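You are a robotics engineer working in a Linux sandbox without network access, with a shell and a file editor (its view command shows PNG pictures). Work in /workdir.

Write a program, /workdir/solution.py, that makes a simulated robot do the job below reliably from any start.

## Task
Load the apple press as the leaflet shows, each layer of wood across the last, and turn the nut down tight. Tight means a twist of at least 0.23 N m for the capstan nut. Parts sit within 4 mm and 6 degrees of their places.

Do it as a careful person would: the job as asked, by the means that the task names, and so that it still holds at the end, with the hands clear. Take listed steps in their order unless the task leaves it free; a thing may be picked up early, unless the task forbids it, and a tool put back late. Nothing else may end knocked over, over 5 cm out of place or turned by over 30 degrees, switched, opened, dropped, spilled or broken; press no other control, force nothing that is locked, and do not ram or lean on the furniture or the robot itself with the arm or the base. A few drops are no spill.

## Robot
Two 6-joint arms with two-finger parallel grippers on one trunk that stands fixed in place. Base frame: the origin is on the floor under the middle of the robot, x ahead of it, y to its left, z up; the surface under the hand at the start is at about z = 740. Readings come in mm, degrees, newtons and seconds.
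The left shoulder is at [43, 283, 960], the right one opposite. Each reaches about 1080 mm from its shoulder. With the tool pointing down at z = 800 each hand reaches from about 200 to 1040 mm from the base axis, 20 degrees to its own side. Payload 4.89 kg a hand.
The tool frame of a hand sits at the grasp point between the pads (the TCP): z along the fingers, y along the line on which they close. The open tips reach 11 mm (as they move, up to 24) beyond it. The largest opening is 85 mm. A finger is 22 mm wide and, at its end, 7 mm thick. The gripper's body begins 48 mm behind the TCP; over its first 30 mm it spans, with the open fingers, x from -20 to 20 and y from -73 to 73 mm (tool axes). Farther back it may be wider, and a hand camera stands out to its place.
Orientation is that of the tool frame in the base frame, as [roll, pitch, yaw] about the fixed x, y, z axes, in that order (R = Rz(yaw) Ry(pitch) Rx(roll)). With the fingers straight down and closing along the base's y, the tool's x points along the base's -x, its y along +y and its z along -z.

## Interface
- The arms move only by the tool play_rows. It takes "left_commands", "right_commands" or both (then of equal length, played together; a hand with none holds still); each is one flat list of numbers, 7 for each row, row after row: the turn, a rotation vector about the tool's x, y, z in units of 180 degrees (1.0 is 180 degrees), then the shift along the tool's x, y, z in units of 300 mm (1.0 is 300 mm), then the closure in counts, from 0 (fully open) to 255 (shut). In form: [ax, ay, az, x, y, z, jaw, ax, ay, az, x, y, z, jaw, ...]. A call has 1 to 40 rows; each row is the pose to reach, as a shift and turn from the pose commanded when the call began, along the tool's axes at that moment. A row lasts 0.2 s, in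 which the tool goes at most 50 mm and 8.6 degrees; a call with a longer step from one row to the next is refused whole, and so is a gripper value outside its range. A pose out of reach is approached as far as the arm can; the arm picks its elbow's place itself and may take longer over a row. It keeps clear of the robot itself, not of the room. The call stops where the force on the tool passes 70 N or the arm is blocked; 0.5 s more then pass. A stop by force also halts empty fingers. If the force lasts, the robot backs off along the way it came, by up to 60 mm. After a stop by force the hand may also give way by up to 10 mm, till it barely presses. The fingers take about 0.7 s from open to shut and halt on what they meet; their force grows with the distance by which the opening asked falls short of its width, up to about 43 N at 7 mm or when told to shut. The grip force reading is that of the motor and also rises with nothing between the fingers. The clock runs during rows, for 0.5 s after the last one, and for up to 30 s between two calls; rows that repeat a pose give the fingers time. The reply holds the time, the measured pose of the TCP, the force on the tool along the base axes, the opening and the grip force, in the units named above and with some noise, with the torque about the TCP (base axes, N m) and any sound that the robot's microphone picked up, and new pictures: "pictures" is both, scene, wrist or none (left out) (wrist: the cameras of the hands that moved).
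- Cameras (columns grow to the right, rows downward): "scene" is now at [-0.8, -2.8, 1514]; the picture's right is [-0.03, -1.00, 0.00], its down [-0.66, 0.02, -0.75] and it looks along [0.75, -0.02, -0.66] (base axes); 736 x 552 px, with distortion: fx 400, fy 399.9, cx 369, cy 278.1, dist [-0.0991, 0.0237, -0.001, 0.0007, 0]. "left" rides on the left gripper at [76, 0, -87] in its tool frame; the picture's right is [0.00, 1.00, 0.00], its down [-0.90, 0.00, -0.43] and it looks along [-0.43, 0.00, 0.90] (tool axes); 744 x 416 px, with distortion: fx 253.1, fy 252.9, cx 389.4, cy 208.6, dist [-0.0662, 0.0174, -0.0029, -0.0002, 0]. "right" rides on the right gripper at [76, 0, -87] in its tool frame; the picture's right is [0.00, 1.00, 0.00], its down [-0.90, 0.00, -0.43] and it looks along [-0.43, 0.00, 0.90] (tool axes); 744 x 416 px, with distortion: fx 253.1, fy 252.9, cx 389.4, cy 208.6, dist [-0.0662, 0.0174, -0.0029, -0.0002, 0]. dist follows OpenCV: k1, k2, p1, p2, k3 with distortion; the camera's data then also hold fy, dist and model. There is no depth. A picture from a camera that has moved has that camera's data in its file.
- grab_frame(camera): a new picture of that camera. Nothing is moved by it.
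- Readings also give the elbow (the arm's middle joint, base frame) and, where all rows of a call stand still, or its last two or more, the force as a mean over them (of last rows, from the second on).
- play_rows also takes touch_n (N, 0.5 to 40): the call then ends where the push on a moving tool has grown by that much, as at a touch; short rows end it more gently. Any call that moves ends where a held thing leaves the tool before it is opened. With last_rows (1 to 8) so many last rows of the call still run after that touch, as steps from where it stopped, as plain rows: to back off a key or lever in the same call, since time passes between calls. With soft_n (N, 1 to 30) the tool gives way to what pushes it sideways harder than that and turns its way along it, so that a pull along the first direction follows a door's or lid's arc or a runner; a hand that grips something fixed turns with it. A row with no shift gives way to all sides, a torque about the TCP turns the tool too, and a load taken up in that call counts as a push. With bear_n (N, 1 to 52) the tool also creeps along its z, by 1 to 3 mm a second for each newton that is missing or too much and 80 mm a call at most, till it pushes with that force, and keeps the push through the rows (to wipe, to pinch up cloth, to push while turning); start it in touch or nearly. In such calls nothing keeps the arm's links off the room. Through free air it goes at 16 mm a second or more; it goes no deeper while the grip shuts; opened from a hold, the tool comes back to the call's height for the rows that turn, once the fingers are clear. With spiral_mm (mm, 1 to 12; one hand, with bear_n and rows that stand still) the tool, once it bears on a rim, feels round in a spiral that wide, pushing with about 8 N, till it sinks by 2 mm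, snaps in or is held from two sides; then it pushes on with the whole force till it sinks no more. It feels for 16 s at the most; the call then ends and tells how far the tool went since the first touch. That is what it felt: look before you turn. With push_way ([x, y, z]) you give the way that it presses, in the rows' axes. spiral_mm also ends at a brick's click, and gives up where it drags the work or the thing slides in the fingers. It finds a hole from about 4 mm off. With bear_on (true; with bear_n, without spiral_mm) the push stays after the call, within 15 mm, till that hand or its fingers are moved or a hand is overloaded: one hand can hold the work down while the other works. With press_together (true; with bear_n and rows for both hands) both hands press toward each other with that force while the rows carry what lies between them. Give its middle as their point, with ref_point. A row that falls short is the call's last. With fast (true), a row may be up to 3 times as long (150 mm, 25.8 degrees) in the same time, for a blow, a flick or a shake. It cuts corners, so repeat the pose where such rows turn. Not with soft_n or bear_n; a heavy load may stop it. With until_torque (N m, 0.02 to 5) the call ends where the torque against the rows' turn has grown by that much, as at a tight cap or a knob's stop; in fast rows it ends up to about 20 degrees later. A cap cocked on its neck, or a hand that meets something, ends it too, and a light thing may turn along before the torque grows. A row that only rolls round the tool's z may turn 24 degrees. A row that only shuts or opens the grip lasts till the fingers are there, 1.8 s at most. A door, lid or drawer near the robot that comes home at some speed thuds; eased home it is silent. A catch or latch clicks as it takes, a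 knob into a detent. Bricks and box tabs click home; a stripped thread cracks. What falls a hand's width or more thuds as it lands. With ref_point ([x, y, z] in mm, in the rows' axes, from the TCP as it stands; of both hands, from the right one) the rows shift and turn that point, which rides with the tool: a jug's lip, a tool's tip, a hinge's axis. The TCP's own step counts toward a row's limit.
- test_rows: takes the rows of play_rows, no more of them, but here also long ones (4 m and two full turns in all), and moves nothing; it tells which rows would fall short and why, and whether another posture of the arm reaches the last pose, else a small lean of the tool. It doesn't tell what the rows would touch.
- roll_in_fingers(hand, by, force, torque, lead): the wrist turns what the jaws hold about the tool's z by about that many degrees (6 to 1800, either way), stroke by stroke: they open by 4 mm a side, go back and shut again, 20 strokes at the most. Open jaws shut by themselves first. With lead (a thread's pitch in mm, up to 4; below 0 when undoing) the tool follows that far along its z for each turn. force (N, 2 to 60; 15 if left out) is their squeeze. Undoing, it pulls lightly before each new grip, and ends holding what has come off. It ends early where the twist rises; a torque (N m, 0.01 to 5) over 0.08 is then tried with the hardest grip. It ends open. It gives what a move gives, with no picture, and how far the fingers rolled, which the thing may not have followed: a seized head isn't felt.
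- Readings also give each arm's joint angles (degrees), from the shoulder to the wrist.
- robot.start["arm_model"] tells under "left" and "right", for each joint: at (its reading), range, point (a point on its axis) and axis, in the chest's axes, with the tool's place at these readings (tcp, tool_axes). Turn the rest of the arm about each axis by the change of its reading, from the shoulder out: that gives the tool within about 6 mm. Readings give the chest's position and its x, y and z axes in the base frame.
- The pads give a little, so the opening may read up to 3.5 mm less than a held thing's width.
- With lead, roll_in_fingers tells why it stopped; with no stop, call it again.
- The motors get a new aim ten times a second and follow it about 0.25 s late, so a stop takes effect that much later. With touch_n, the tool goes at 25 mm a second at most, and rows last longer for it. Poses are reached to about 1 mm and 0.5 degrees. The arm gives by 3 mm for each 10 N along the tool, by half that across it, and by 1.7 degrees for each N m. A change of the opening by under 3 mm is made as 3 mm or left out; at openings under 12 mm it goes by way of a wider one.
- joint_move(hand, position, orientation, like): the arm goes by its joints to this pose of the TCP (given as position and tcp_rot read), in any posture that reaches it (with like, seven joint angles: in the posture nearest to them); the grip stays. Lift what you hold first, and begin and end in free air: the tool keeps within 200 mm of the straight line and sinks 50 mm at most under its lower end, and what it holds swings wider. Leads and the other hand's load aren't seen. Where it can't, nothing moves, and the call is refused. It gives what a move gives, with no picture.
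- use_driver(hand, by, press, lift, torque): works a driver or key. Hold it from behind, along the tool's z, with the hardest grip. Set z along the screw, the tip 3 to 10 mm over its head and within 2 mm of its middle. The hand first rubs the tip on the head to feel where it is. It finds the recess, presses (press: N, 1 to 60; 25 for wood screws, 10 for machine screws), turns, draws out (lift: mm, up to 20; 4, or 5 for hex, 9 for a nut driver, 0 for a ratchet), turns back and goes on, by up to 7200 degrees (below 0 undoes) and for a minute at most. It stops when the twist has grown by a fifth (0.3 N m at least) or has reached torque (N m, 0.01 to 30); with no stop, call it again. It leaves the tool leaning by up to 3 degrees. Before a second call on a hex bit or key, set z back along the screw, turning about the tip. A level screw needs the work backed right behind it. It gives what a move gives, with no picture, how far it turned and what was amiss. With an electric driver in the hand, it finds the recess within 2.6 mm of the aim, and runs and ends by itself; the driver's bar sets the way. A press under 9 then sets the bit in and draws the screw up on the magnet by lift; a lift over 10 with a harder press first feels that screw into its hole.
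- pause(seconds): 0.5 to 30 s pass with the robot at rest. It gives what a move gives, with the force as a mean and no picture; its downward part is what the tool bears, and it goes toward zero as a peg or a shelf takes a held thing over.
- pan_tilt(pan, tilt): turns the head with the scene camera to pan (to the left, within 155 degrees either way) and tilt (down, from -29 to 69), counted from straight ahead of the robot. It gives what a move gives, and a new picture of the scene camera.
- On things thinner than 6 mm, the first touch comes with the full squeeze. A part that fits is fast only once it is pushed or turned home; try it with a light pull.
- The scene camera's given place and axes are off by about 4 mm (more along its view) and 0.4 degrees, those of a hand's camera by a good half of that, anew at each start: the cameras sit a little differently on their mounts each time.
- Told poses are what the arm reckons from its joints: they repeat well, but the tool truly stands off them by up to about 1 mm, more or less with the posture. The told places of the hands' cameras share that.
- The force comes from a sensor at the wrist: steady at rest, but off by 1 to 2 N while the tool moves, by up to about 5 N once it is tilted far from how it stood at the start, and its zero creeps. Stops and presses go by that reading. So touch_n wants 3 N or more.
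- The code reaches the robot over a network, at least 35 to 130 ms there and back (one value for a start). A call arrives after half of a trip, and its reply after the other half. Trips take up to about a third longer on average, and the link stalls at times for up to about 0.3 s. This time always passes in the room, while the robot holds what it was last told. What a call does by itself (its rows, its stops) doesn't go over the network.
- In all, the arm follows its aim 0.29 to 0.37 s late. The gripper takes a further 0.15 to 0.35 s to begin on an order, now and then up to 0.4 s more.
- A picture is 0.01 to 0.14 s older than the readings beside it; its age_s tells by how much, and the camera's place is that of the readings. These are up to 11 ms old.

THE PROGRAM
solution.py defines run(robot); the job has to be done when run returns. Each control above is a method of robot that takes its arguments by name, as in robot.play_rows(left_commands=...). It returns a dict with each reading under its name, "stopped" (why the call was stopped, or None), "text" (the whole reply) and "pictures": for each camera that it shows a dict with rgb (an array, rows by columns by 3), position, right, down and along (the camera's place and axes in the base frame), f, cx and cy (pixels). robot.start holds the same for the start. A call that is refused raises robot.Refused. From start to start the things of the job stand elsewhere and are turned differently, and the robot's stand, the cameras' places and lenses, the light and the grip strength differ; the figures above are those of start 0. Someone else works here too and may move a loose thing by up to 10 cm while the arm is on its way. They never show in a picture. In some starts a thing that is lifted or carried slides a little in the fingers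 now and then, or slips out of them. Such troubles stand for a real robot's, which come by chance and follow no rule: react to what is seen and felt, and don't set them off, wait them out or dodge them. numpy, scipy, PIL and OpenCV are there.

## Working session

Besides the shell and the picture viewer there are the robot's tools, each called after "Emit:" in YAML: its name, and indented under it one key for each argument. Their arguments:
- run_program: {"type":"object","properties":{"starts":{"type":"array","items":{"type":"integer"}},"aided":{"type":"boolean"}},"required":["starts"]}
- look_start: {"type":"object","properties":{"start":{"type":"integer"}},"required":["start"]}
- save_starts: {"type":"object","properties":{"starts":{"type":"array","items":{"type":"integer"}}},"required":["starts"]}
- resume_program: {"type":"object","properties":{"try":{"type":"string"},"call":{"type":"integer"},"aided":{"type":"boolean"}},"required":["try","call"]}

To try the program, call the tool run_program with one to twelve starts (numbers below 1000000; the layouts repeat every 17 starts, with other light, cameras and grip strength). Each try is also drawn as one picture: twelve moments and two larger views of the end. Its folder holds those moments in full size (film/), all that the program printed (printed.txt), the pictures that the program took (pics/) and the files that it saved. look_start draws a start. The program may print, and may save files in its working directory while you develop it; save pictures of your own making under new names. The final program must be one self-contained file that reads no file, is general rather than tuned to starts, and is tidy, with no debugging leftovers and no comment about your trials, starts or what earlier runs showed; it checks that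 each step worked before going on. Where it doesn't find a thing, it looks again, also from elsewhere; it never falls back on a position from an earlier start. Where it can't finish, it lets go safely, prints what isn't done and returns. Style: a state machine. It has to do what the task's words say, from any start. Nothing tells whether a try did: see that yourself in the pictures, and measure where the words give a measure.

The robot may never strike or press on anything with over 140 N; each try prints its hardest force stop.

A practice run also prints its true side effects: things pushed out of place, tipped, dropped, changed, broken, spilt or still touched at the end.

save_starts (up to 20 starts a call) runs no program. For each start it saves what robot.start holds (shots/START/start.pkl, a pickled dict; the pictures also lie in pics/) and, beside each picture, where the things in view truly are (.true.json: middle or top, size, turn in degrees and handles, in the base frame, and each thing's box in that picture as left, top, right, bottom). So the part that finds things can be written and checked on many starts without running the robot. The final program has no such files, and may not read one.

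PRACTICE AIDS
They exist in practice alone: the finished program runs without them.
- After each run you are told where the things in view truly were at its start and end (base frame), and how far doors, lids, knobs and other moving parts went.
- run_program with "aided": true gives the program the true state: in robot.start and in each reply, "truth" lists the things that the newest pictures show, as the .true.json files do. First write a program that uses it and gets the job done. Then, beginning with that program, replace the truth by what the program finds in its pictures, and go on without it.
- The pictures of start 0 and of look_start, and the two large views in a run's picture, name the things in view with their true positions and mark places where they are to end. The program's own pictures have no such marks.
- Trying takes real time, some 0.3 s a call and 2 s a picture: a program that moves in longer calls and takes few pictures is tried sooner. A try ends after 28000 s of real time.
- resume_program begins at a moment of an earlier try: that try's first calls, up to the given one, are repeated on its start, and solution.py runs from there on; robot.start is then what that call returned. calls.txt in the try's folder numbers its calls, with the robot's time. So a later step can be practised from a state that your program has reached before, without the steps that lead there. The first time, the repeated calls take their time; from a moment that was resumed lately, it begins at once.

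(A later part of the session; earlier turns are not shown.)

```bash
cd /workdir && wc -l src/*.py dev/*.py && cat src/10_head.py src/20_shapes.py
```

```text
    90 src/10_head.py
   233 src/20_shapes.py
   216 src/30_vision.py
   147 src/40_search.py
   144 src/50_arm.py
   206 src/60_plan.py
   616 src/70_job.py
    40 dev/base0.py
    35 dev/base1.py
     5 dev/build.py
    27 dev/caltest.py
    12 dev/caltest2.py
    41 dev/cam.py
  1664 dev/clean.py
    61 dev/data.py
    76 dev/exp1.py
    19 dev/mont.py
    32 dev/nutfit.py
    52 dev/padfit.py
    24 dev/plantest.py
    34 dev/snap.py
   122 dev/tracer.py
  3896 total
"""Load the apple press as its leaflet shows and turn the capstan nut down tight.

The parts are found by matching their outlines in the cameras' pictures, grasps are chosen with a
model of the arms and the table, and a state machine carries out and checks one step at a time.
Units are mm, degrees and newtons; poses are 4 x 4 matrices in the base frame.
"""
import itertools
import math
from contextlib import suppress
from dataclasses import dataclass, field
from enum import Enum, auto
from functools import lru_cache, reduce

import cv2
import numpy as np
from scipy import fft, ndimage
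from scipy.spatial.transform import Rotation


class Setback(Exception):
    """A step did not work; the job recovers from it if it can."""


# ---------------------------------------------------------------------------------------------
# Poses
# ---------------------------------------------------------------------------------------------

X, Y, Z = np.eye(3)
TABLE = 740.0


def shift(x=0.0, y=0.0, z=0.0):
    pose = np.eye(4)
    pose[:3, 3] = x, y, z
    return pose


def turn(axis, degrees=1.0):
    pose = np.eye(4)
    pose[:3, :3] = cv2.Rodrigues(np.radians(degrees) * np.asarray(axis, float))[0]
    return pose


def inverse(pose):
    return np.linalg.inv(pose)


def carry(pose, points):
    """The points of a frame, seen from outside; pose may be a stack of poses."""
    return points @ np.swapaxes(pose[..., :3, :3], -1, -2) + pose[..., None, :3, 3]


def unit(vectors):
    return vectors / np.maximum(np.linalg.norm(vectors, axis=-1, keepdims=True), 1e-9)


def nudged(pose, step, pivot):
    """The pose shifted by step[:3] and turned by step[3:] about the pivot."""
    return shift(*(pivot + step[:3])) @ turn(step[3:]) @ shift(*-pivot) @ pose


def raised(pose, height):
    return shift(z=height) @ pose


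def backed(tool, distance):
    return tool @ shift(z=-distance)


def turn_vector(pose):
    return Rotation.from_matrix(pose[:3, :3]).as_rotvec(degrees=True)


def yaw_of(pose):
    return math.degrees(math.atan2(pose[1, 0], pose[0, 0]))


def tilt_of(pose):
    return math.degrees(math.acos(np.clip(pose[2, 2], -1, 1)))


def wrapped(degrees, period=360.0):
    return (degrees + period / 2) % period - period / 2


def apart(a, b):
    return float(np.linalg.norm(a[:3, 3] - b[:3, 3]))


DOWN = turn(Y, 180)
# ---------------------------------------------------------------------------------------------
# Shapes: a signed distance and a list of edge samples (point, tangent, rounding), about the
# middle of the underside
# ---------------------------------------------------------------------------------------------

def span(value, low, high):
    return np.maximum(low - value, value - high)


def within(*gaps):
    """Signed distance to the solid in which all the gaps are negative."""
    outside = np.sqrt(sum(np.maximum(gap, 0) ** 2 for gap in gaps))
    return outside + np.minimum(reduce(np.maximum, gaps), 0)


def union(*distances):
    return reduce(np.minimum, distances)


def samples(points, tangents, rounding):
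    """Edge samples. A rounded edge shows as an outline on either side of its middle line."""
    rows = np.hstack([points, np.broadcast_to(tangents, points.shape)])
    sides = (rounding, -rounding) if rounding else (0,)
    return np.vstack([np.c_[rows, np.full(len(rows), side)] for side in sides])


def line(start, end, rounding=0.0, gap=4.0):
    start, way = np.array(start, float), np.subtract(end, start)
    count = max(1, round(np.linalg.norm(way) / gap))
    return samples(start + np.outer((np.arange(count) + 0.5) / count, way), unit(way), rounding)


def arc(radius, z, rounding=0.0, gap=4.0, sweep=360.0):
    count = round(math.radians(sweep) * (radius + rounding) / gap)
    angle = np.radians(sweep) * (np.arange(count) + 0.5) / count
    cos, sin = np.cos(angle), np.sin(angle)
    points = np.c_[radius * cos, radius * sin, np.full(count, z)]
    return samples(points, np.c_[-sin, cos, 0 * cos], rounding)


def ball(centre, radius):
    return np.vstack([samples(np.array([centre], float), turn(Z, angle)[:3, 0], radius)
                      for angle in range(0, 180, 36)])


def box(xs, ys, zs, gap=4.0):
    corners = list(itertools.product(xs, ys, zs))
    return np.vstack([line(a, b, gap=gap) for a, b in itertools.combinations(corners, 2)
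                      if np.count_nonzero(np.subtract(a, b)) == 1])


def around(edges, count, start=0.0):
    """Copies of the edges, spread evenly round the z axis."""
    turns = [turn(Z, start + 360 * k / count)[:3, :3].T for k in range(count)]
    return np.vstack([np.c_[edges[:, :3] @ t, edges[:, 3:6] @ t, edges[:, 6]] for t in turns])


@dataclass(eq=False)
class Shape:
    """period: the turn after which it looks the same (0 if round). levels: the heights of its
    clearest edges. least: the match from which it counts as found."""
    name: str
    solid: object
    edges: np.ndarray
    period: float
    height: float
    levels: tuple = ()
    least: float = 0.45

    def __post_init__(self):
        self.middle = np.array([0, self.edges[:, 1].mean(), self.height / 2])
        reach = np.linalg.norm(self.edges[:, :3] - self.middle, axis=1) + abs(self.edges[:, 6])
        self.radius = reach.max()

    def distance(self, points):
        x, y, z = np.moveaxis(points, -1, 0)
        return self.solid(x, y, z, np.sqrt(x * x + y * y))


PAN = Shape(
    'pan',
    lambda x, y, z, r: union(within(r - 107, span(z, 32, 40)),
                             within(span(r, 105.5, 111.7), span(z, 34, 57.5)),
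                             within(r - 14, span(z, 40, 54)),
                             within(r - 5.5, span(z, 40, 198)) - 2),
    np.vstack([arc(105.5, 57.5, gap=7), arc(111.7, 57.5, gap=7), arc(102, 40, gap=7), arc(20, 40),
               line((0, 0, 58), (0, 0, 196), 7.5), arc(5.5, 200, gap=2)]),
    period=0, height=200, levels=(57,))

SPOUT = Shape(
    'spout',
    lambda x, y, z, r: within(span(x, 108, 130), abs(y) - 4, span(z, 34, 42)),
    np.vstack([line((111, 0, 43), (121, 0, 41), 6.2, gap=2),
               line((121, 0, 41), (131, 0, 32), 6.2, gap=2), line((134, -5, 37), (134, 5, 37))]),
    period=360, height=50)

BAG = Shape(
    'bag',
    lambda x, y, z, r: within(span(r, 29, 55.5), span(z, 8, 25)) - 8,
    np.vstack([arc(55.5, 25, 8), arc(55.5, 8, 8), arc(29, 25, 8, gap=5), arc(29, 8, 8, gap=5),
               arc(25.5, 33), around(line((26, 0, 33), (55, 0, 33), gap=3), 6)]),
    period=60, height=33, levels=(27,))

CAGE = Shape(
    'cage',
    lambda x, y, z, r: within(span(r, 67.5, 75.5), span(z, 0, 85)),
    np.vstack([around(box((67.5, 75.5), (-8.3, 8.3), (0, 85), gap=16), 22)]
              + [arc(77, z, gap=12) for z in (10, 25, 60, 75)]),
    period=360 / 22, height=85, levels=(85,))

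BOARD = Shape(
    'half-moon board',
    lambda x, y, z, r: union(within(span(r, 10, 63), -y, span(z, 0, 10)),
                             within(abs(x) - 45, span(y, 24, 40), span(z, 0, 26))),
    np.vstack([box((-45, 45), (24, 40), (10, 26))]
              + [arc(r, z, sweep=180) for r in (10, 63) for z in (0, 10)]
              + [around(line((10, 0, z), (63, 0, z)), 2) for z in (0, 10)]),
    period=360, height=26, levels=(16,), least=0.48)

BLOCK = Shape(
    'block',
    lambda x, y, z, r: within(abs(x) - 50, abs(y) - 11, span(z, 0, 22)),
    box((-50, 50), (-11, 11), (0, 22)),
    period=180, height=22, levels=(22,), least=0.54)

BEAM = Shape(
    'beam',
    lambda x, y, z, r: within(abs(x) - 52, abs(y) - 17, span(z, 0, 20), 9 - r),
    np.vstack([box((-52, 52), (-17, 17), (0, 20)), arc(9, 0, gap=2), arc(9, 20, gap=2)]),
    period=180, height=20, levels=(20,), least=0.56)

WASHER = Shape(
    'washer',
    lambda x, y, z, r: within(span(r, 9, 21), span(z, 0, 7)),
    np.vstack([arc(r, z, gap=2.5) for r in (9, 21) for z in (0, 7)]),
    period=0, height=7, levels=(7,), least=0.55)

NUT = Shape(
    'nut',
    lambda x, y, z, r: union(within(span(r, 8.25, 15.4), span(z, 0, 30)),
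                             within(span(abs(x), 12, 40), np.hypot(y, z - 16.5) - 5.3),
                             np.hypot(abs(x) - 40, np.hypot(y, z - 16.5)) - 7.3),
    np.vstack([arc(r, z, gap=3) for r in (8.25, 15.4) for z in (0, 30)]
              + [line((0, 0, 0), (0, 0, 30), 15.4, gap=3),
                 around(line((16, 0, 16.5), (35, 0, 16.5), 5.3, gap=3), 2),
                 around(ball((40, 0, 16.5), 7.3), 2)]),
    period=180, height=30, levels=(22,))

SLATE = Shape(
    'slate',
    lambda x, y, z, r: within(abs(x) - 140, abs(y) - 145, span(z, 0, 10)),
    box((-140, 140), (-145, 145), (0, 10), gap=10),
    period=180, height=10, levels=(5,))

RAILS = Shape(
    'rails',
    lambda x, y, z, r: within(abs(x) - 30, span(abs(y), 9, 17), span(z, 0, 8)),
    around(box((-30, 30), (9, 17), (0, 8)), 2),
    period=180, height=8)

LEAFLET = Shape(
    'leaflet',
    lambda x, y, z, r: within(abs(y) - 210, -z, (x - 94) * 0.876 + z * 0.483,
                              (-x - 97) * 0.986 + z * 0.167),
    np.vstack([line((x, -210, z), (x, 210, z), gap=10) for x, z in ((94, 0), (-52, 265), (-97, 0))]
              + [line((94, y, 0), (-52, y, 265), gap=10) for y in (-210, 210)]),
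    period=360, height=265, levels=(0, 265))

CLOTH = Shape(
    'cloth',
    lambda x, y, z, r: within(0.87 * (r - 105) + 0.5 * z, span(z, 0, 108)),
    arc(105, 0, gap=20),
    period=0, height=108)

# The pads of the open hand as its own camera sees them, in the tool frame.
PADS = Shape(
    'pads',
    lambda x, y, z, r: np.ones_like(x),
    np.vstack([line(*np.multiply(ends, (1, side, 1)), gap=1.5) for side in (1, -1) for ends in (
        [(11, 44.1, -25), (11, 44.1, 7)], [(11, 49.25, -25), (11, 49.25, 7)],
        [(-10.5, 42.5, -22), (-10.5, 42.5, 7)], [(-8, 42.5, 10.2), (7, 42.5, 10.2)],
        [(11, 44.5, 7.15), (11, 48.5, 7.15)], [(11, 44.5, -26.8), (11, 48.5, -26.8)])]),
    period=360, height=0)


@dataclass(eq=False)
class Thing:
    """A shape at a pose. match is the share of its outline that the views bore out."""
    shape: Shape
    pose: np.ndarray
    match: float = 0.0
    views: list = field(default_factory=list)

    @property
    def middle(self):
        return carry(self.pose, self.shape.middle[None])[0]

    def distance(self, points):
        return self.shape.distance((points - self.pose[:3, 3]) @ self.pose[:3, :3])


def clearance(points, things, limit):
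    """Each point's distance from the nearest of the things, counted up to the limit."""
    gaps = np.full(points.shape[:-1], float(limit))
    for thing in things:
        near = ((points - thing.middle) ** 2).sum(-1) < (thing.shape.radius + limit) ** 2
        if near.any():
            gaps[near] = np.minimum(gaps[near], thing.distance(points[near]))
    return gaps


def fingertip(width):
    """How far the fingertips reach beyond the TCP at this opening."""
    return math.sqrt(57.5 ** 2 - (width / 2 - 5.7) ** 2) - 33.0


def gripper_pieces(width):
    """The hand as convex pieces in the tool frame: (x range, outline in y and z), both sides."""
    pad, tip = width / 2, fingertip(width)
    finger = [
        ((-11, 11), [(pad, tip), (pad + 7, tip), (pad + 12.5, tip - 6), (pad + 12.5, tip - 38),
                     (pad, tip - 38)]),
        ((-13.5, 13.5), [(pad + 8, tip - 30), (pad + 28, tip - 42), (pad + 30, tip - 52),
                         (pad, tip - 52), (pad, tip - 38)]),
        ((-19.5, 19.5), [(pad + 2, tip - 46), (pad + 13, tip - 46), (19, -88), (7, -84)]),
        ((-11, 11), [(pad + 18, tip - 46), (pad + 30, tip - 48), (63 + pad / 4, -73), (38, -100),
                     (25, -95)])]
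    mirrored = [(xs, [(-y, z) for y, z in outline]) for xs, outline in finger]
    body = [((-24, 24), [(-38, -72), (38, -72), (38, -100), (-38, -100)]),
            ((-38, 38), [(-38, -90), (38, -90), (38, -190), (-38, -190)]),
            ((-55, -30), [(-20, -80), (20, -80), (20, -116), (-20, -116)]),
            ((38, 98), [(-22, -74), (22, -74), (22, -112), (-22, -112)])]
    return finger + mirrored + body
```

```bash
cd /workdir && cat src/30_vision.py
```

```text
# ---------------------------------------------------------------------------------------------
# Pictures, and fitting a shape's outline to them
# ---------------------------------------------------------------------------------------------

RAY_STEPS = np.r_[0:20:2, 20:110:4, 110:260:7.0]
SAMPLES_PER_PIXEL = 2
EDGE_CONTRAST = 0.05
STRAY = 0.08
CAMERA_ERROR = (1.7, 1.7, 3.2, 0.16, 0.16, 0.16, 1.4, 1.4, 1.2)
FIXED = (0.05, 0.05, 0.05, 0.02, 0.02, 0.02)
CLOSE = (1.5, 1.5, 1.0, 1.5, 1.5, 1.5)
STANDING = (4, 4, 0.05, 0.05, 0.05, 1)
LYING = (3, 3, 6, 7, 7, 4)


def sample(image, at, method=cv2.INTER_LINEAR):
    return cv2.remap(image, at.astype(np.float32), None, method, borderMode=cv2.BORDER_REPLICATE)


class View:
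    """One picture with its camera, and the told pose and opening of the hand that carries it.

    error is shared by all views of a camera: its shift and turn on the mount, and the arm's offset.
    """

    def __init__(self, picture, error, tool=None, width=0.0):
        self.error, self.tool = error, tool
        self.told = shift(*picture['position'])
        u, _, v = np.linalg.svd(np.array([picture['right'], picture['down'], picture['along']]).T)
        self.told[:3, :3] = u @ v
        self.focal = np.array([picture['f'], picture.get('fy', picture['f'])])
        self.centre = np.array([picture['cx'], picture['cy']]) - 0.5
        self.lens = picture.get('dist', [0] * 5)
        self.image = cv2.GaussianBlur(picture['rgb'][..., :3].astype(np.float32) + 25, (0, 0), 0.6)
        self.free = np.zeros(self.image.shape[:2], np.uint8)
        self.free[3:-3, 3:-3] = 1
        if tool is not None:
            self.mask_fingers(width)

    @property
    def pose(self):
        return shift(*self.error[6:]) @ self.told @ shift(*self.error[:3]) @ turn(self.error[3:6])

    def project(self, points):
        pose = self.pose
        x, y, depth = np.moveaxis((points - pose[:3, 3]) @ pose[:3, :3], -1, 0)
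        x, y = x / np.maximum(depth, 1e-3), y / np.maximum(depth, 1e-3)
        k1, k2, p1, p2, k3 = self.lens
        r2 = np.minimum(x * x + y * y, 5)
        gain = 1 + r2 * (k1 + r2 * (k2 + r2 * k3))
        bent = np.stack([x * gain + 2 * p1 * x * y + p2 * (r2 + 2 * x * x),
                         y * gain + 2 * p2 * x * y + p1 * (r2 + 2 * y * y)], -1)
        return np.clip(bent * self.focal + self.centre, -5000, 5000)

    def mask_fingers(self, width):
        hand, tool = np.zeros_like(self.free), shift(*self.error[6:]) @ self.tool
        for xs, outline in gripper_pieces(width)[:-3]:
            corners = carry(tool, np.array([(x, y, z) for x in xs for y, z in outline], float))
            cv2.fillConvexPoly(hand, cv2.convexHull(self.project(corners).astype(np.int32)), 1)
        self.free[cv2.dilate(hand, np.ones((9, 9), np.uint8)) > 0] = 0

    def shows(self, pixels):
        height, width = self.free.shape
        return self.free[np.clip(pixels[..., 1], 0, height - 1).astype(int),
                         np.clip(pixels[..., 0], 0, width - 1).astype(int)] > 0

    def edges_across(self, pixels, normals, reach):
        """The strength (0 to 1) of the edges that cross each normal, up to reach pixels away."""
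        count = reach * SAMPLES_PER_PIXEL + 2
        across = np.arange(-count, count + 1)[:, None] / SAMPLES_PER_PIXEL * normals[:, None]
        along = 1.5 * normals[:, None, ::-1] * (1, -1)
        a, b, c = (sample(self.image, pixels[:, None] + across + k * along, cv2.INTER_CUBIC)
                   for k in (-1, 0, 1))
        mean = (a + b + c) / 3
        rise, drift = (mean[:, 2:] - mean[:, :-2]) ** 2, ((c - a)[:, 1:-1] / 3) ** 2
        steep = rise.sum(-1)
        peak = (steep[:, 1:-1] >= steep[:, :-2]) & (steep[:, 1:-1] > steep[:, 2:])
        contrast = ((rise - 2 * drift) / mean[:, 1:-1] ** 2).sum(-1)
        slope = np.sqrt(np.maximum(contrast, 0))[:, 1:-1] * peak
        return slope ** 2 / (slope ** 2 + EDGE_CONTRAST * slope + EDGE_CONTRAST ** 2 / 4)


def outline(thing, eye, others=()):
    """The points and tangents of the thing's edges that nothing hides from the eye."""
    edges = thing.shape.edges
    points, tangents = carry(thing.pose, edges[:, :3]), edges[:, 3:6] @ thing.pose[:3, :3].T
    points = points + edges[:, 6:] * unit(np.cross(tangents, eye - points))
    rays = points[:, None] + unit(eye - points)[:, None] * RAY_STEPS[:, None]
    seen = thing.distance(rays[:, RAY_STEPS < 2 * thing.shape.radius]).min(1) > -0.2
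    seen[seen] = clearance(rays[seen][:, 3:], others, 0).min(1, initial=0) > -1
    return points[seen], tangents[seen]


class Trace:
    """A thing's outline laid over one view, with the picture's edges on either side of it."""

    def __init__(self, thing, view, others, reach):
        points, tangents = outline(thing, view.pose[:3, 3], others)
        pixels = view.project(points)
        along = view.project(points + tangents) - pixels
        scale = view.focal[0] / np.linalg.norm(points - view.pose[:3, 3], axis=1)
        keep = view.shows(pixels) | (thing.shape is PADS)
        keep &= np.linalg.norm(along, axis=1) > 0.3 * scale
        self.points, self.pixels = points[keep], pixels[keep]
        self.normals = unit(along[keep])[:, ::-1] * (1, -1)
        self.view, self.reach = view, reach

    def slopes(self, pivot, axes=np.eye(3)):
        """How far each sample moves across its edge for each mm and degree of motion."""
        pull = np.stack([((self.view.project(self.points + axis) - self.pixels) * self.normals)
                         .sum(1) for axis in np.eye(3)], 1)
        return np.hstack([pull @ axes, np.radians(np.cross(self.points - pivot, pull)) @ axes])

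    def edges(self):
        return self.view.edges_across(self.pixels, self.normals, self.reach)


def offsets_of(edges):
    return (np.arange(edges.shape[1]) - edges.shape[1] // 2) / SAMPLES_PER_PIXEL


def support(edges, moves, blur):
    """How well each sample lies on an edge after each of the moves (samples by moves)."""
    size = math.ceil(2.5 * blur * SAMPLES_PER_PIXEL)
    padded = np.pad(edges, ((0, 0), (size + 1, size + 1)))
    bell = np.exp(-0.5 * (np.arange(-size, size + 1) / SAMPLES_PER_PIXEL / blur) ** 2)
    table = reduce(np.maximum, (gain * np.roll(padded, k - size, 1) for k, gain in enumerate(bell)))
    index = np.rint(moves * SAMPLES_PER_PIXEL).astype(int) + table.shape[1] // 2
    return np.take_along_axis(table, np.clip(index, 0, table.shape[1] - 1), 1)


def settle(edges, slopes, step, prior, spread, blurs):
    """Refine a step so that the samples fall on the nearest strong edges, near the prior."""
    offsets = offsets_of(edges)
    stiffness = np.diag(4 / np.asarray(spread, float) ** 2)
    for blur in blurs:
        pull = edges ** 2 * np.exp(-0.5 * ((offsets - (slopes @ step)[:, None]) / blur) ** 2)
        pull /= (pull.sum(1, keepdims=True) + STRAY) * blur ** 2
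        normal = slopes.T @ (slopes * pull.sum(1, keepdims=True)) + stiffness
        step = np.linalg.solve(normal, slopes.T @ (pull @ offsets) + stiffness @ prior)
    return step


def best_step(edges, slopes, prior, spread, tries):
    """The step that lays the samples best on the edges, and the share that it lays on them."""
    reach = offsets_of(edges)[-1]
    starts = [np.zeros(len(spread))]
    if reach > 5:
        random, some = np.random.default_rng(0), slice(None, None, 1 + len(edges) // 400)
        steps = random.normal(size=(tries, len(spread))) * random.uniform(0.2, 1.2, (tries, 1)) * spread
        scores = support(edges[some], slopes[some] @ steps.T, max(1.5, reach / 8)).mean(0)
        starts += list(steps[np.argsort(-scores)[:6]])
    blurs = np.geomspace(max(1.5, reach / 6), 0.8, 8)
    steps = np.array([settle(edges, slopes, start, prior, spread, blurs) for start in starts])
    scores = support(edges, slopes @ steps.T, 1.0).mean(0)
    best = np.argmax(scores - 0.003 * (((steps - prior) / spread) ** 2).sum(1))
    return steps[best], float(scores[best])


def traces_of(thing, views, others, reach):
    others = [other for other in others if other is not thing]
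    traces = (Trace(thing, view, others, reach) for view in views)
    return [trace for trace in traces if len(trace.points) >= 8]


def fit(thing, views, others, spread, axes=None, tries=800):
    """The thing at the pose near its own that fits the views best.

    spread gives the likely error along and about the axes, which are its own unless given.
    """
    spread, total = np.asarray(spread, float), np.zeros(6)
    axes = thing.pose[:3, :3] if axes is None else axes
    others = [other for other in others if other is not thing]
    pixel = min((np.linalg.norm(view.pose[:3, 3] - thing.middle) / view.focal[0] for view in views),
                default=1.0)
    levers = np.cross(axes.T[:, None], carry(thing.pose, thing.shape.edges[:, :3]) - thing.middle)
    doubt = spread[:2].max() + (np.radians(spread[3:]) * abs(levers[..., :2]).max((1, 2))).max()
    for reach in (int(np.clip(2 * doubt / pixel, 5, 36)), 5, 4):
        traces = traces_of(thing, views, others, reach)
        if not traces:
            return Thing(thing.shape, thing.pose)
        step, match = best_step(np.vstack([trace.edges() for trace in traces]),
                                np.vstack([trace.slopes(thing.middle, axes) for trace in traces]),
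                                -total, spread, tries)
        total += step
        pose = nudged(thing.pose, np.r_[axes @ step[:3], axes @ step[3:]], thing.middle)
        thing = Thing(thing.shape, pose, match, views)
    return thing


def calibrate(error, views, pan, spread):
    """Correct a hand camera's error by its own pads, and so that all its views agree on the pan."""
    spread, total = np.r_[CAMERA_ERROR, spread], np.r_[error, np.zeros(6)]
    for reach, count in ((14, 0), (7, 8), (5, 8), (4, 8)):
        pads = [Trace(Thing(PADS, shift(*error[6:]) @ view.tool), view, (), reach)
                for view in views[:5]]
        traces, slopes = pads + traces_of(pan, best_views(pan, views, count), (), reach), []
        for trace in traces:
            eye, moves = trace.view.pose, trace.slopes(pan.middle) * (trace not in pads)
            slopes.append(np.c_[-trace.slopes(eye[:3, 3], eye[:3, :3]), -moves[:, :3], moves])
        step, _ = best_step(np.vstack([trace.edges() for trace in traces]), np.vstack(slopes),
                            -total, spread, 4000)
        total += step
        error += step[:9]
        pan.pose = nudged(pan.pose, step[9:], pan.middle)


def best_views(thing, views, count):
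    """The views that show the thing largest and most completely."""
    points = carry(thing.pose, thing.shape.edges[::5, :3])

    def worth(view):
        sight = view.pose[:3, 3] - thing.middle
        shown = view.shows(view.project(points)).mean()
        return shown ** 2 * view.focal[0] * sight[2] / (sight @ sight)
    return [view for view in sorted(views, key=worth, reverse=True)[:count] if worth(view) > 0.02]
```

```bash
cd /workdir && cat src/40_search.py src/50_arm.py
```

```text
# ---------------------------------------------------------------------------------------------
# Searching the table: the views are flattened into plans, and outlines are slid over them
# ---------------------------------------------------------------------------------------------

AREA = (330, -740), (1130, 740)
WIDE_AREA = (250, -800), (1350, 800)


class Plan:
    """What the views show from above, at any height, in a rectangle of the table."""

    def __init__(self, views, low, high, cell=2.0):
        self.views, self.cell = views, cell
        xs, ys = (np.arange(a, b, cell) for a, b in zip(low, high))
        self.cells = np.stack(np.meshgrid(xs, ys, indexing='ij'), -1)
        self.size = [fft.next_fast_len(n + 80) for n in self.cells.shape[:2]]
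        self.spectrum = lru_cache(None)(lambda z: fft.fft2(self.mean(z, edge_field), self.size))

    def points(self, z):
        return np.dstack([self.cells, np.full(self.cells.shape[:2], z)])

    def mean(self, z, measure):
        """A measure of the flattened views, with most weight on those from straight above."""
        points, total, weights = self.points(z), 0, 1e-4
        for view in self.views:
            sight = view.pose[:3, 3] - points
            pixels = view.project(points)
            weight = (ndimage.minimum_filter(view.shows(pixels), 3) * view.focal[0] ** 2
                      * sight[..., 2] ** 6 / (sight ** 2).sum(-1) ** 4)
            total = total + weight * measure(sample(view.image, pixels))
            weights = weights + weight
        return total / weights

    def scores(self, shape, base):
        """For each cell, how well the shape's outline fits there at its best yaw, and that yaw."""
        points, tangents = outline(Thing(shape, np.eye(4)), shape.middle + 3000 * Z)
        spots = (points[:, 0] + 1j * points[:, 1]) / self.cell
        ways = -np.exp(2j * np.arctan2(tangents[:, 1], tangents[:, 0]))
        layers = [(self.spectrum(8 * round((base + z) / 8)),
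                   (abs(tangents[:, 2]) < 0.8) & (abs(points[:, 2] - z) < 22)) for z in shape.levels]
        rows, columns = self.cells.shape[:2]
        best, yaws = np.full((rows, columns), -1.0), np.zeros((rows, columns))
        for yaw in np.arange(0, shape.period or 1, min(6, 120 * self.cell / shape.radius)):
            rotor, product = np.exp(1j * math.radians(yaw)), 0
            for spectrum, keep in layers:
                at, stencil = np.round(spots[keep] * rotor), np.zeros(self.size, np.complex64)
                np.add.at(stencil, (at.real.astype(int), at.imag.astype(int)), ways[keep] * rotor ** 2)
                product = product + spectrum * fft.fft2(stencil).conj() / keep.sum()
            score = fft.ifft2(product)[:rows, :columns].real
            yaws[score > best] = yaw
            best = np.maximum(best, score)
        return best, yaws

    def find(self, shape, count, known, spread=LYING, base=TABLE + 5, spare=6):
        """Up to count things of the shape that the views bear out, apart from the known ones."""
        best, yaws = self.scores(shape, base)
        tops = best == ndimage.maximum_filter(best, max(7, round(shape.radius / self.cell / 5)))
        peaks = sorted(map(tuple, np.argwhere(tops)), key=lambda cell: -best[cell])
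        guesses = (Thing(shape, shift(*self.cells[cell], base) @ turn(Z, yaws[cell]))
                   for cell in peaks[:300])
        free = (guess for guess in guesses if not any(overlap(guess, thing) for thing in known))
        fits = [fit(guess, best_views(guess, self.views, 3), known, spread, tries=400)
                for guess in itertools.islice(free, count + spare)]
        found = []
        for thing in sorted(fits, key=lambda thing: -thing.match):
            if (len(found) < count and is_real(thing)
                    and not any(overlap(thing, other) for other in found + known)):
                found.append(thing)
        return found


def edge_field(image):
    """For each cell an edge's strength and twice its direction, as a complex number."""
    across, along = np.gradient(np.log(cv2.GaussianBlur(image, (0, 0), 0.7)), axis=(0, 1))
    edge = ((across + 1j * along) ** 2).sum(-1)
    strength = np.sqrt(abs(edge))
    return edge / (strength * (strength + 2 * EDGE_CONTRAST) + 1e-9)


def redness(image):
    return np.log(image[..., 0] * image[..., 2] / image[..., 1] ** 2)


def overlap(a, b):
    """Whether two things claim the same place."""
    if ((a.shape is SLATE) != (b.shape is SLATE)
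            or np.linalg.norm(a.middle - b.middle) > a.shape.radius + b.shape.radius):
        return False
    mine, theirs = (carry(thing.pose, thing.shape.edges[:, :3]) for thing in (a, b))
    upper = mine[mine[:, 2] >= a.middle[2]]
    return np.mean(b.distance(upper) < 1) > 0.2 or np.mean(a.distance(theirs) < -2) > 0.15


def is_real(thing):
    """Whether the match is good enough; a block, whose outline is so plain, must be pale too."""
    if thing.shape is not BLOCK or thing.match <= thing.shape.least:
        return thing.match > thing.shape.least
    top = carry(thing.pose, np.array([(x, y, 22.0) for x in range(-40, 41, 10) for y in (-5, 5)]))
    return np.median([np.median(sample(view.image, view.project(top[None]))[..., 1])
                      / np.median(view.image[view.free > 0, 1])
                      for view in thing.views]) > 1


def find_pan(views):
    for pan in Plan(views, *AREA, cell=3).find(PAN, 1, [], STANDING, TABLE):
        return fit(pan, best_views(pan, views, 8), [], STANDING)
    raise Setback('the pan is not found')


def find_spout(pan, views):
    views = best_views(pan, views, 8)
    fits = [fit(Thing(SPOUT, pan.pose @ turn(Z, yaw)), views, [pan], (0.3, 0.3, 0.3, 0.1, 0.1, 3),
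                tries=40) for yaw in range(0, 360, 8)]
    spout = max(fits, key=lambda spout: spout.match)
    if not is_real(spout):
        raise Setback('the spout is not found')
    return Thing(SPOUT, shift(*pan.pose[:3, 3]) @ turn(Z, yaw_of(spout.pose)), spout.match)


def find_rails(slates, views, known):
    """The two low rails that stand near a corner of one slate."""
    guesses = [Thing(RAILS, slate.pose @ turn(Z, yaw) @ shift(70, -90, 10) @ turn(Z, 90))
               for slate in slates for yaw in (0, 180)]
    fits = [fit(guess, best_views(guess, views, 4), known, (1, 1, 0.3, 0.1, 0.1, 0.5))
            for guess in guesses]
    return sorted(fits, key=lambda rails: -rails.match)[:1]


def find_cloth(views, known):
    """The largest red patch that belongs to nothing known."""
    plan = Plan(views, *WIDE_AREA, cell=6)
    points = plan.points(TABLE + 40)
    red = (plan.mean(TABLE + 40, redness) > 0.45) & (clearance(points, known, 30) >= 30)
    patches, count = ndimage.label(ndimage.binary_closing(red, iterations=round(15 / plan.cell)))
    areas = ndimage.sum_labels(red, patches, range(1, count + 1)) * plan.cell ** 2
    if count == 0 or areas.max() < 3000:
        return []
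    patch = plan.cells[patches == np.argmax(areas) + 1]
    return [Thing(CLOTH, shift(*(patch.min(0) + patch.max(0)) / 2, TABLE))]


def find_leaflet(overview, views, known):
    plan = Plan([overview], *WIDE_AREA, cell=5)
    guesses = plan.find(LEAFLET, 4, known, (12, 20, 3, 0.3, 0.3, 2), TABLE, spare=100)
    fits = [fit(guess, [overview] + best_views(guess, views, 4), known, (6, 6, 0.5, 0.1, 0.1, 1))
            for guess in guesses]
    return sorted(filter(is_real, fits), key=lambda leaflet: -leaflet.match)[:1]
# ---------------------------------------------------------------------------------------------
# The arms
# ---------------------------------------------------------------------------------------------

OPEN = 85.3
UPPER_ARM, FOREARM, WRIST_SIDE, WRIST_LINK, HAND_LENGTH = 425.0, 392.0, 134.1, 100.0, 242.0
LINK_RADIUS = 55.0
FULL_STRETCH = 811.0
FULL_ROLL = 170.0
TOUCH = 5.0


@lru_cache(None)
def hand_points(width):
    """Points all over the hand's surface, in the tool frame."""
    points = []
    for (left, right), corners in gripper_pieces(width):
        gap = 4 if max(z for _, z in corners) > 0 else 9
        for a, b in zip(corners, corners[1:] + corners[:1]):
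            rim = np.linspace(a, b, math.ceil(math.dist(a, b) / gap), endpoint=False)
            for x in np.linspace(left, right, math.ceil((right - left) / gap) + 1):
                points.append(np.c_[np.full(len(rim), x), rim])
    return np.vstack(points)


def glide(start, goal, step, swing=8.0, axis=Z, long_way=False):
    """Poses along the straight line to the goal, turning about the axis as far as they can."""
    *vector, scalar = Rotation.from_matrix((goal @ inverse(start))[:3, :3]).as_quat()
    spin = wrapped(2 * math.degrees(math.atan2(axis @ vector, scalar)))
    rest = turn_vector(turn(axis, -spin) @ goal @ inverse(start))
    if long_way:
        spin -= math.copysign(360, spin)
    count = math.ceil(max(apart(start, goal) / step, (abs(spin) + np.linalg.norm(rest)) / swing, 1))
    poses = []
    for share in np.arange(1, count + 1) / count:
        pose = turn(axis, share * spin) @ turn(rest, share) @ start
        pose[:3, 3] = start[:3, 3] + share * (goal[:3, 3] - start[:3, 3])
        poses.append(pose)
    return poses


class Arm:
    def __init__(self, robot, side):
        self.robot, self.side = robot, side
        self.sign = 1 if side == 'left' else -1
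        self.base = np.add(robot.start['chest position'], robot.start['arm_model'][side]['point'][0])
        self.home = shift(400, self.sign * 560, TABLE + 410) @ DOWN
        self.error = np.zeros(9)
        self.read(robot.start)
        self.opening, self.idle_torque = self.width, 0.0

    @property
    def pose(self):
        return shift(*self.error[6:]) @ self.told

    def read(self, reply):
        self.told = shift(*reply[f'{self.side}_position'])
        self.told[:3, :3] = Rotation.from_euler('xyz', reply[f'{self.side}_tcp_rot'], True).as_matrix()
        self.width = reply[f'{self.side}_grip_width']
        self.force = np.array(reply.get(f'{self.side}_mean force', reply[f'{self.side}_wrist_force']))
        self.torque = np.array(reply[f'{self.side}_torque'])

    def torque_about(self, point):
        """The torque on the tool about the upright axis through the point."""
        return self.torque[2] + np.cross((self.pose[:3, 3] - point) / 1000, self.force)[2]

    def posture(self, poses):
        """For each tool pose: how far the arm stretches, the wrist's roll, points along its links."""
        fingers = poses[..., :3, 2]
        wrist = poses[..., :3, 3] - HAND_LENGTH * fingers
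        x, y, _ = np.moveaxis(wrist - self.base, -1, 0)
        heading = np.arctan2(y, x) + self.sign * np.arcsin(np.minimum(WRIST_SIDE / np.hypot(x, y), 1))
        ahead = np.stack([np.cos(heading), np.sin(heading), 0 * heading], -1)
        sideways = np.cross(Z, ahead)
        link = unit(np.cross(fingers, sideways))
        inner = wrist - WRIST_LINK * link
        joint = inner + self.sign * WRIST_SIDE * sideways
        out, up = ((joint - self.base) * ahead).sum(-1), joint[..., 2] - self.base[2]
        stretch = np.hypot(out, up)
        bend = (UPPER_ARM ** 2 + stretch ** 2 - FOREARM ** 2) / (2 * UPPER_ARM * stretch)
        rise = (np.arctan2(up, out) + np.arccos(np.clip(bend, -1, 1)))[..., None]
        elbow = self.base + UPPER_ARM * (np.cos(rise) * ahead + np.sin(rise) * Z)
        roll = np.degrees(np.arctan2((link * poses[..., :3, 1]).sum(-1),
                                     -(link * poses[..., :3, 0]).sum(-1)))
        chain = [elbow, joint, inner, wrist, wrist + 80 * fingers]
        links = [a + share * (b - a) for a, b in zip(chain, chain[1:]) for share in (0.4, 0.7, 1)]
        return stretch, roll, np.stack(links, -2)

    def strain(self, poses):
        """How awkward each pose is for the arm; infinite where it is out of reach."""
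        stretch, roll, _ = self.posture(poses)
        across = -self.sign * poses[..., 1, 3]
        cost = (np.maximum(stretch - 740, 0) / 35) ** 2 + (np.maximum(abs(roll) - 120, 0) / 35) ** 2
        possible = (span(stretch, 250, FULL_STRETCH) < 0) & (abs(roll) < FULL_ROLL) & (across < 330)
        return np.where(possible, cost + np.maximum(across, 0) / 100, np.inf)

    def homeward(self, pose):
        """The level direction from the pose to the shoulder."""
        return unit((self.base - pose[:3, 3]) * (1, 1, 0))

    def can_follow(self, poses):
        poses = np.array(poses)
        unbroken = abs(np.diff(self.posture(poses)[1])).max(initial=0) < 90
        return unbroken and np.isfinite(self.strain(poses)).all()

    def play(self, poses, **options):
        """Play the poses as rows. True if a touch or a torque that was asked for ended them."""
        closure = 255 * (1 - min(self.opening, OPEN) / OPEN)
        poses = list(poses)
        while poses:
            origin, rows = inverse(self.pose), []
            while poses and len(rows) < 40:
                local = origin @ poses[0]
                if rows and np.linalg.norm(turn_vector(local)) > 160:
                    break
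                rows.append([*turn_vector(local) / 180, *local[:3, 3] / 300, closure])
                goal = poses.pop(0)
            try:
                reply = self.robot.play_rows(**{f'{self.side}_commands': np.ravel(rows).tolist()},
                                             pictures='none', **options)
            except self.robot.Refused as refusal:
                raise Setback(f'the {self.side} arm refused a move: {refusal}') from refusal
            self.read(reply)
            stopped = reply['stopped']
            if stopped and options and 'asked' in stopped:
                return True
            if stopped or apart(self.pose, goal) > 12:
                raise Setback(stopped or f'the {self.side} arm fell short')
        return False

    def move(self, goal, step=20.0):
        self.play(glide(self.pose, goal, step) + [goal])

    def feel(self, goal, step=5.0, touch=TOUCH):
        """Move slowly toward the goal. True if something was touched on the way."""
        return self.play(glide(self.pose, goal, step, swing=3), touch_n=touch)

    def grip(self, opening):
        self.opening = opening
        self.play([self.pose] * 3)

    def look(self):
        reply = self.robot.grab_frame(camera=self.side)
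        return View(reply['pictures'][self.side], self.error, self.told, self.width)
```

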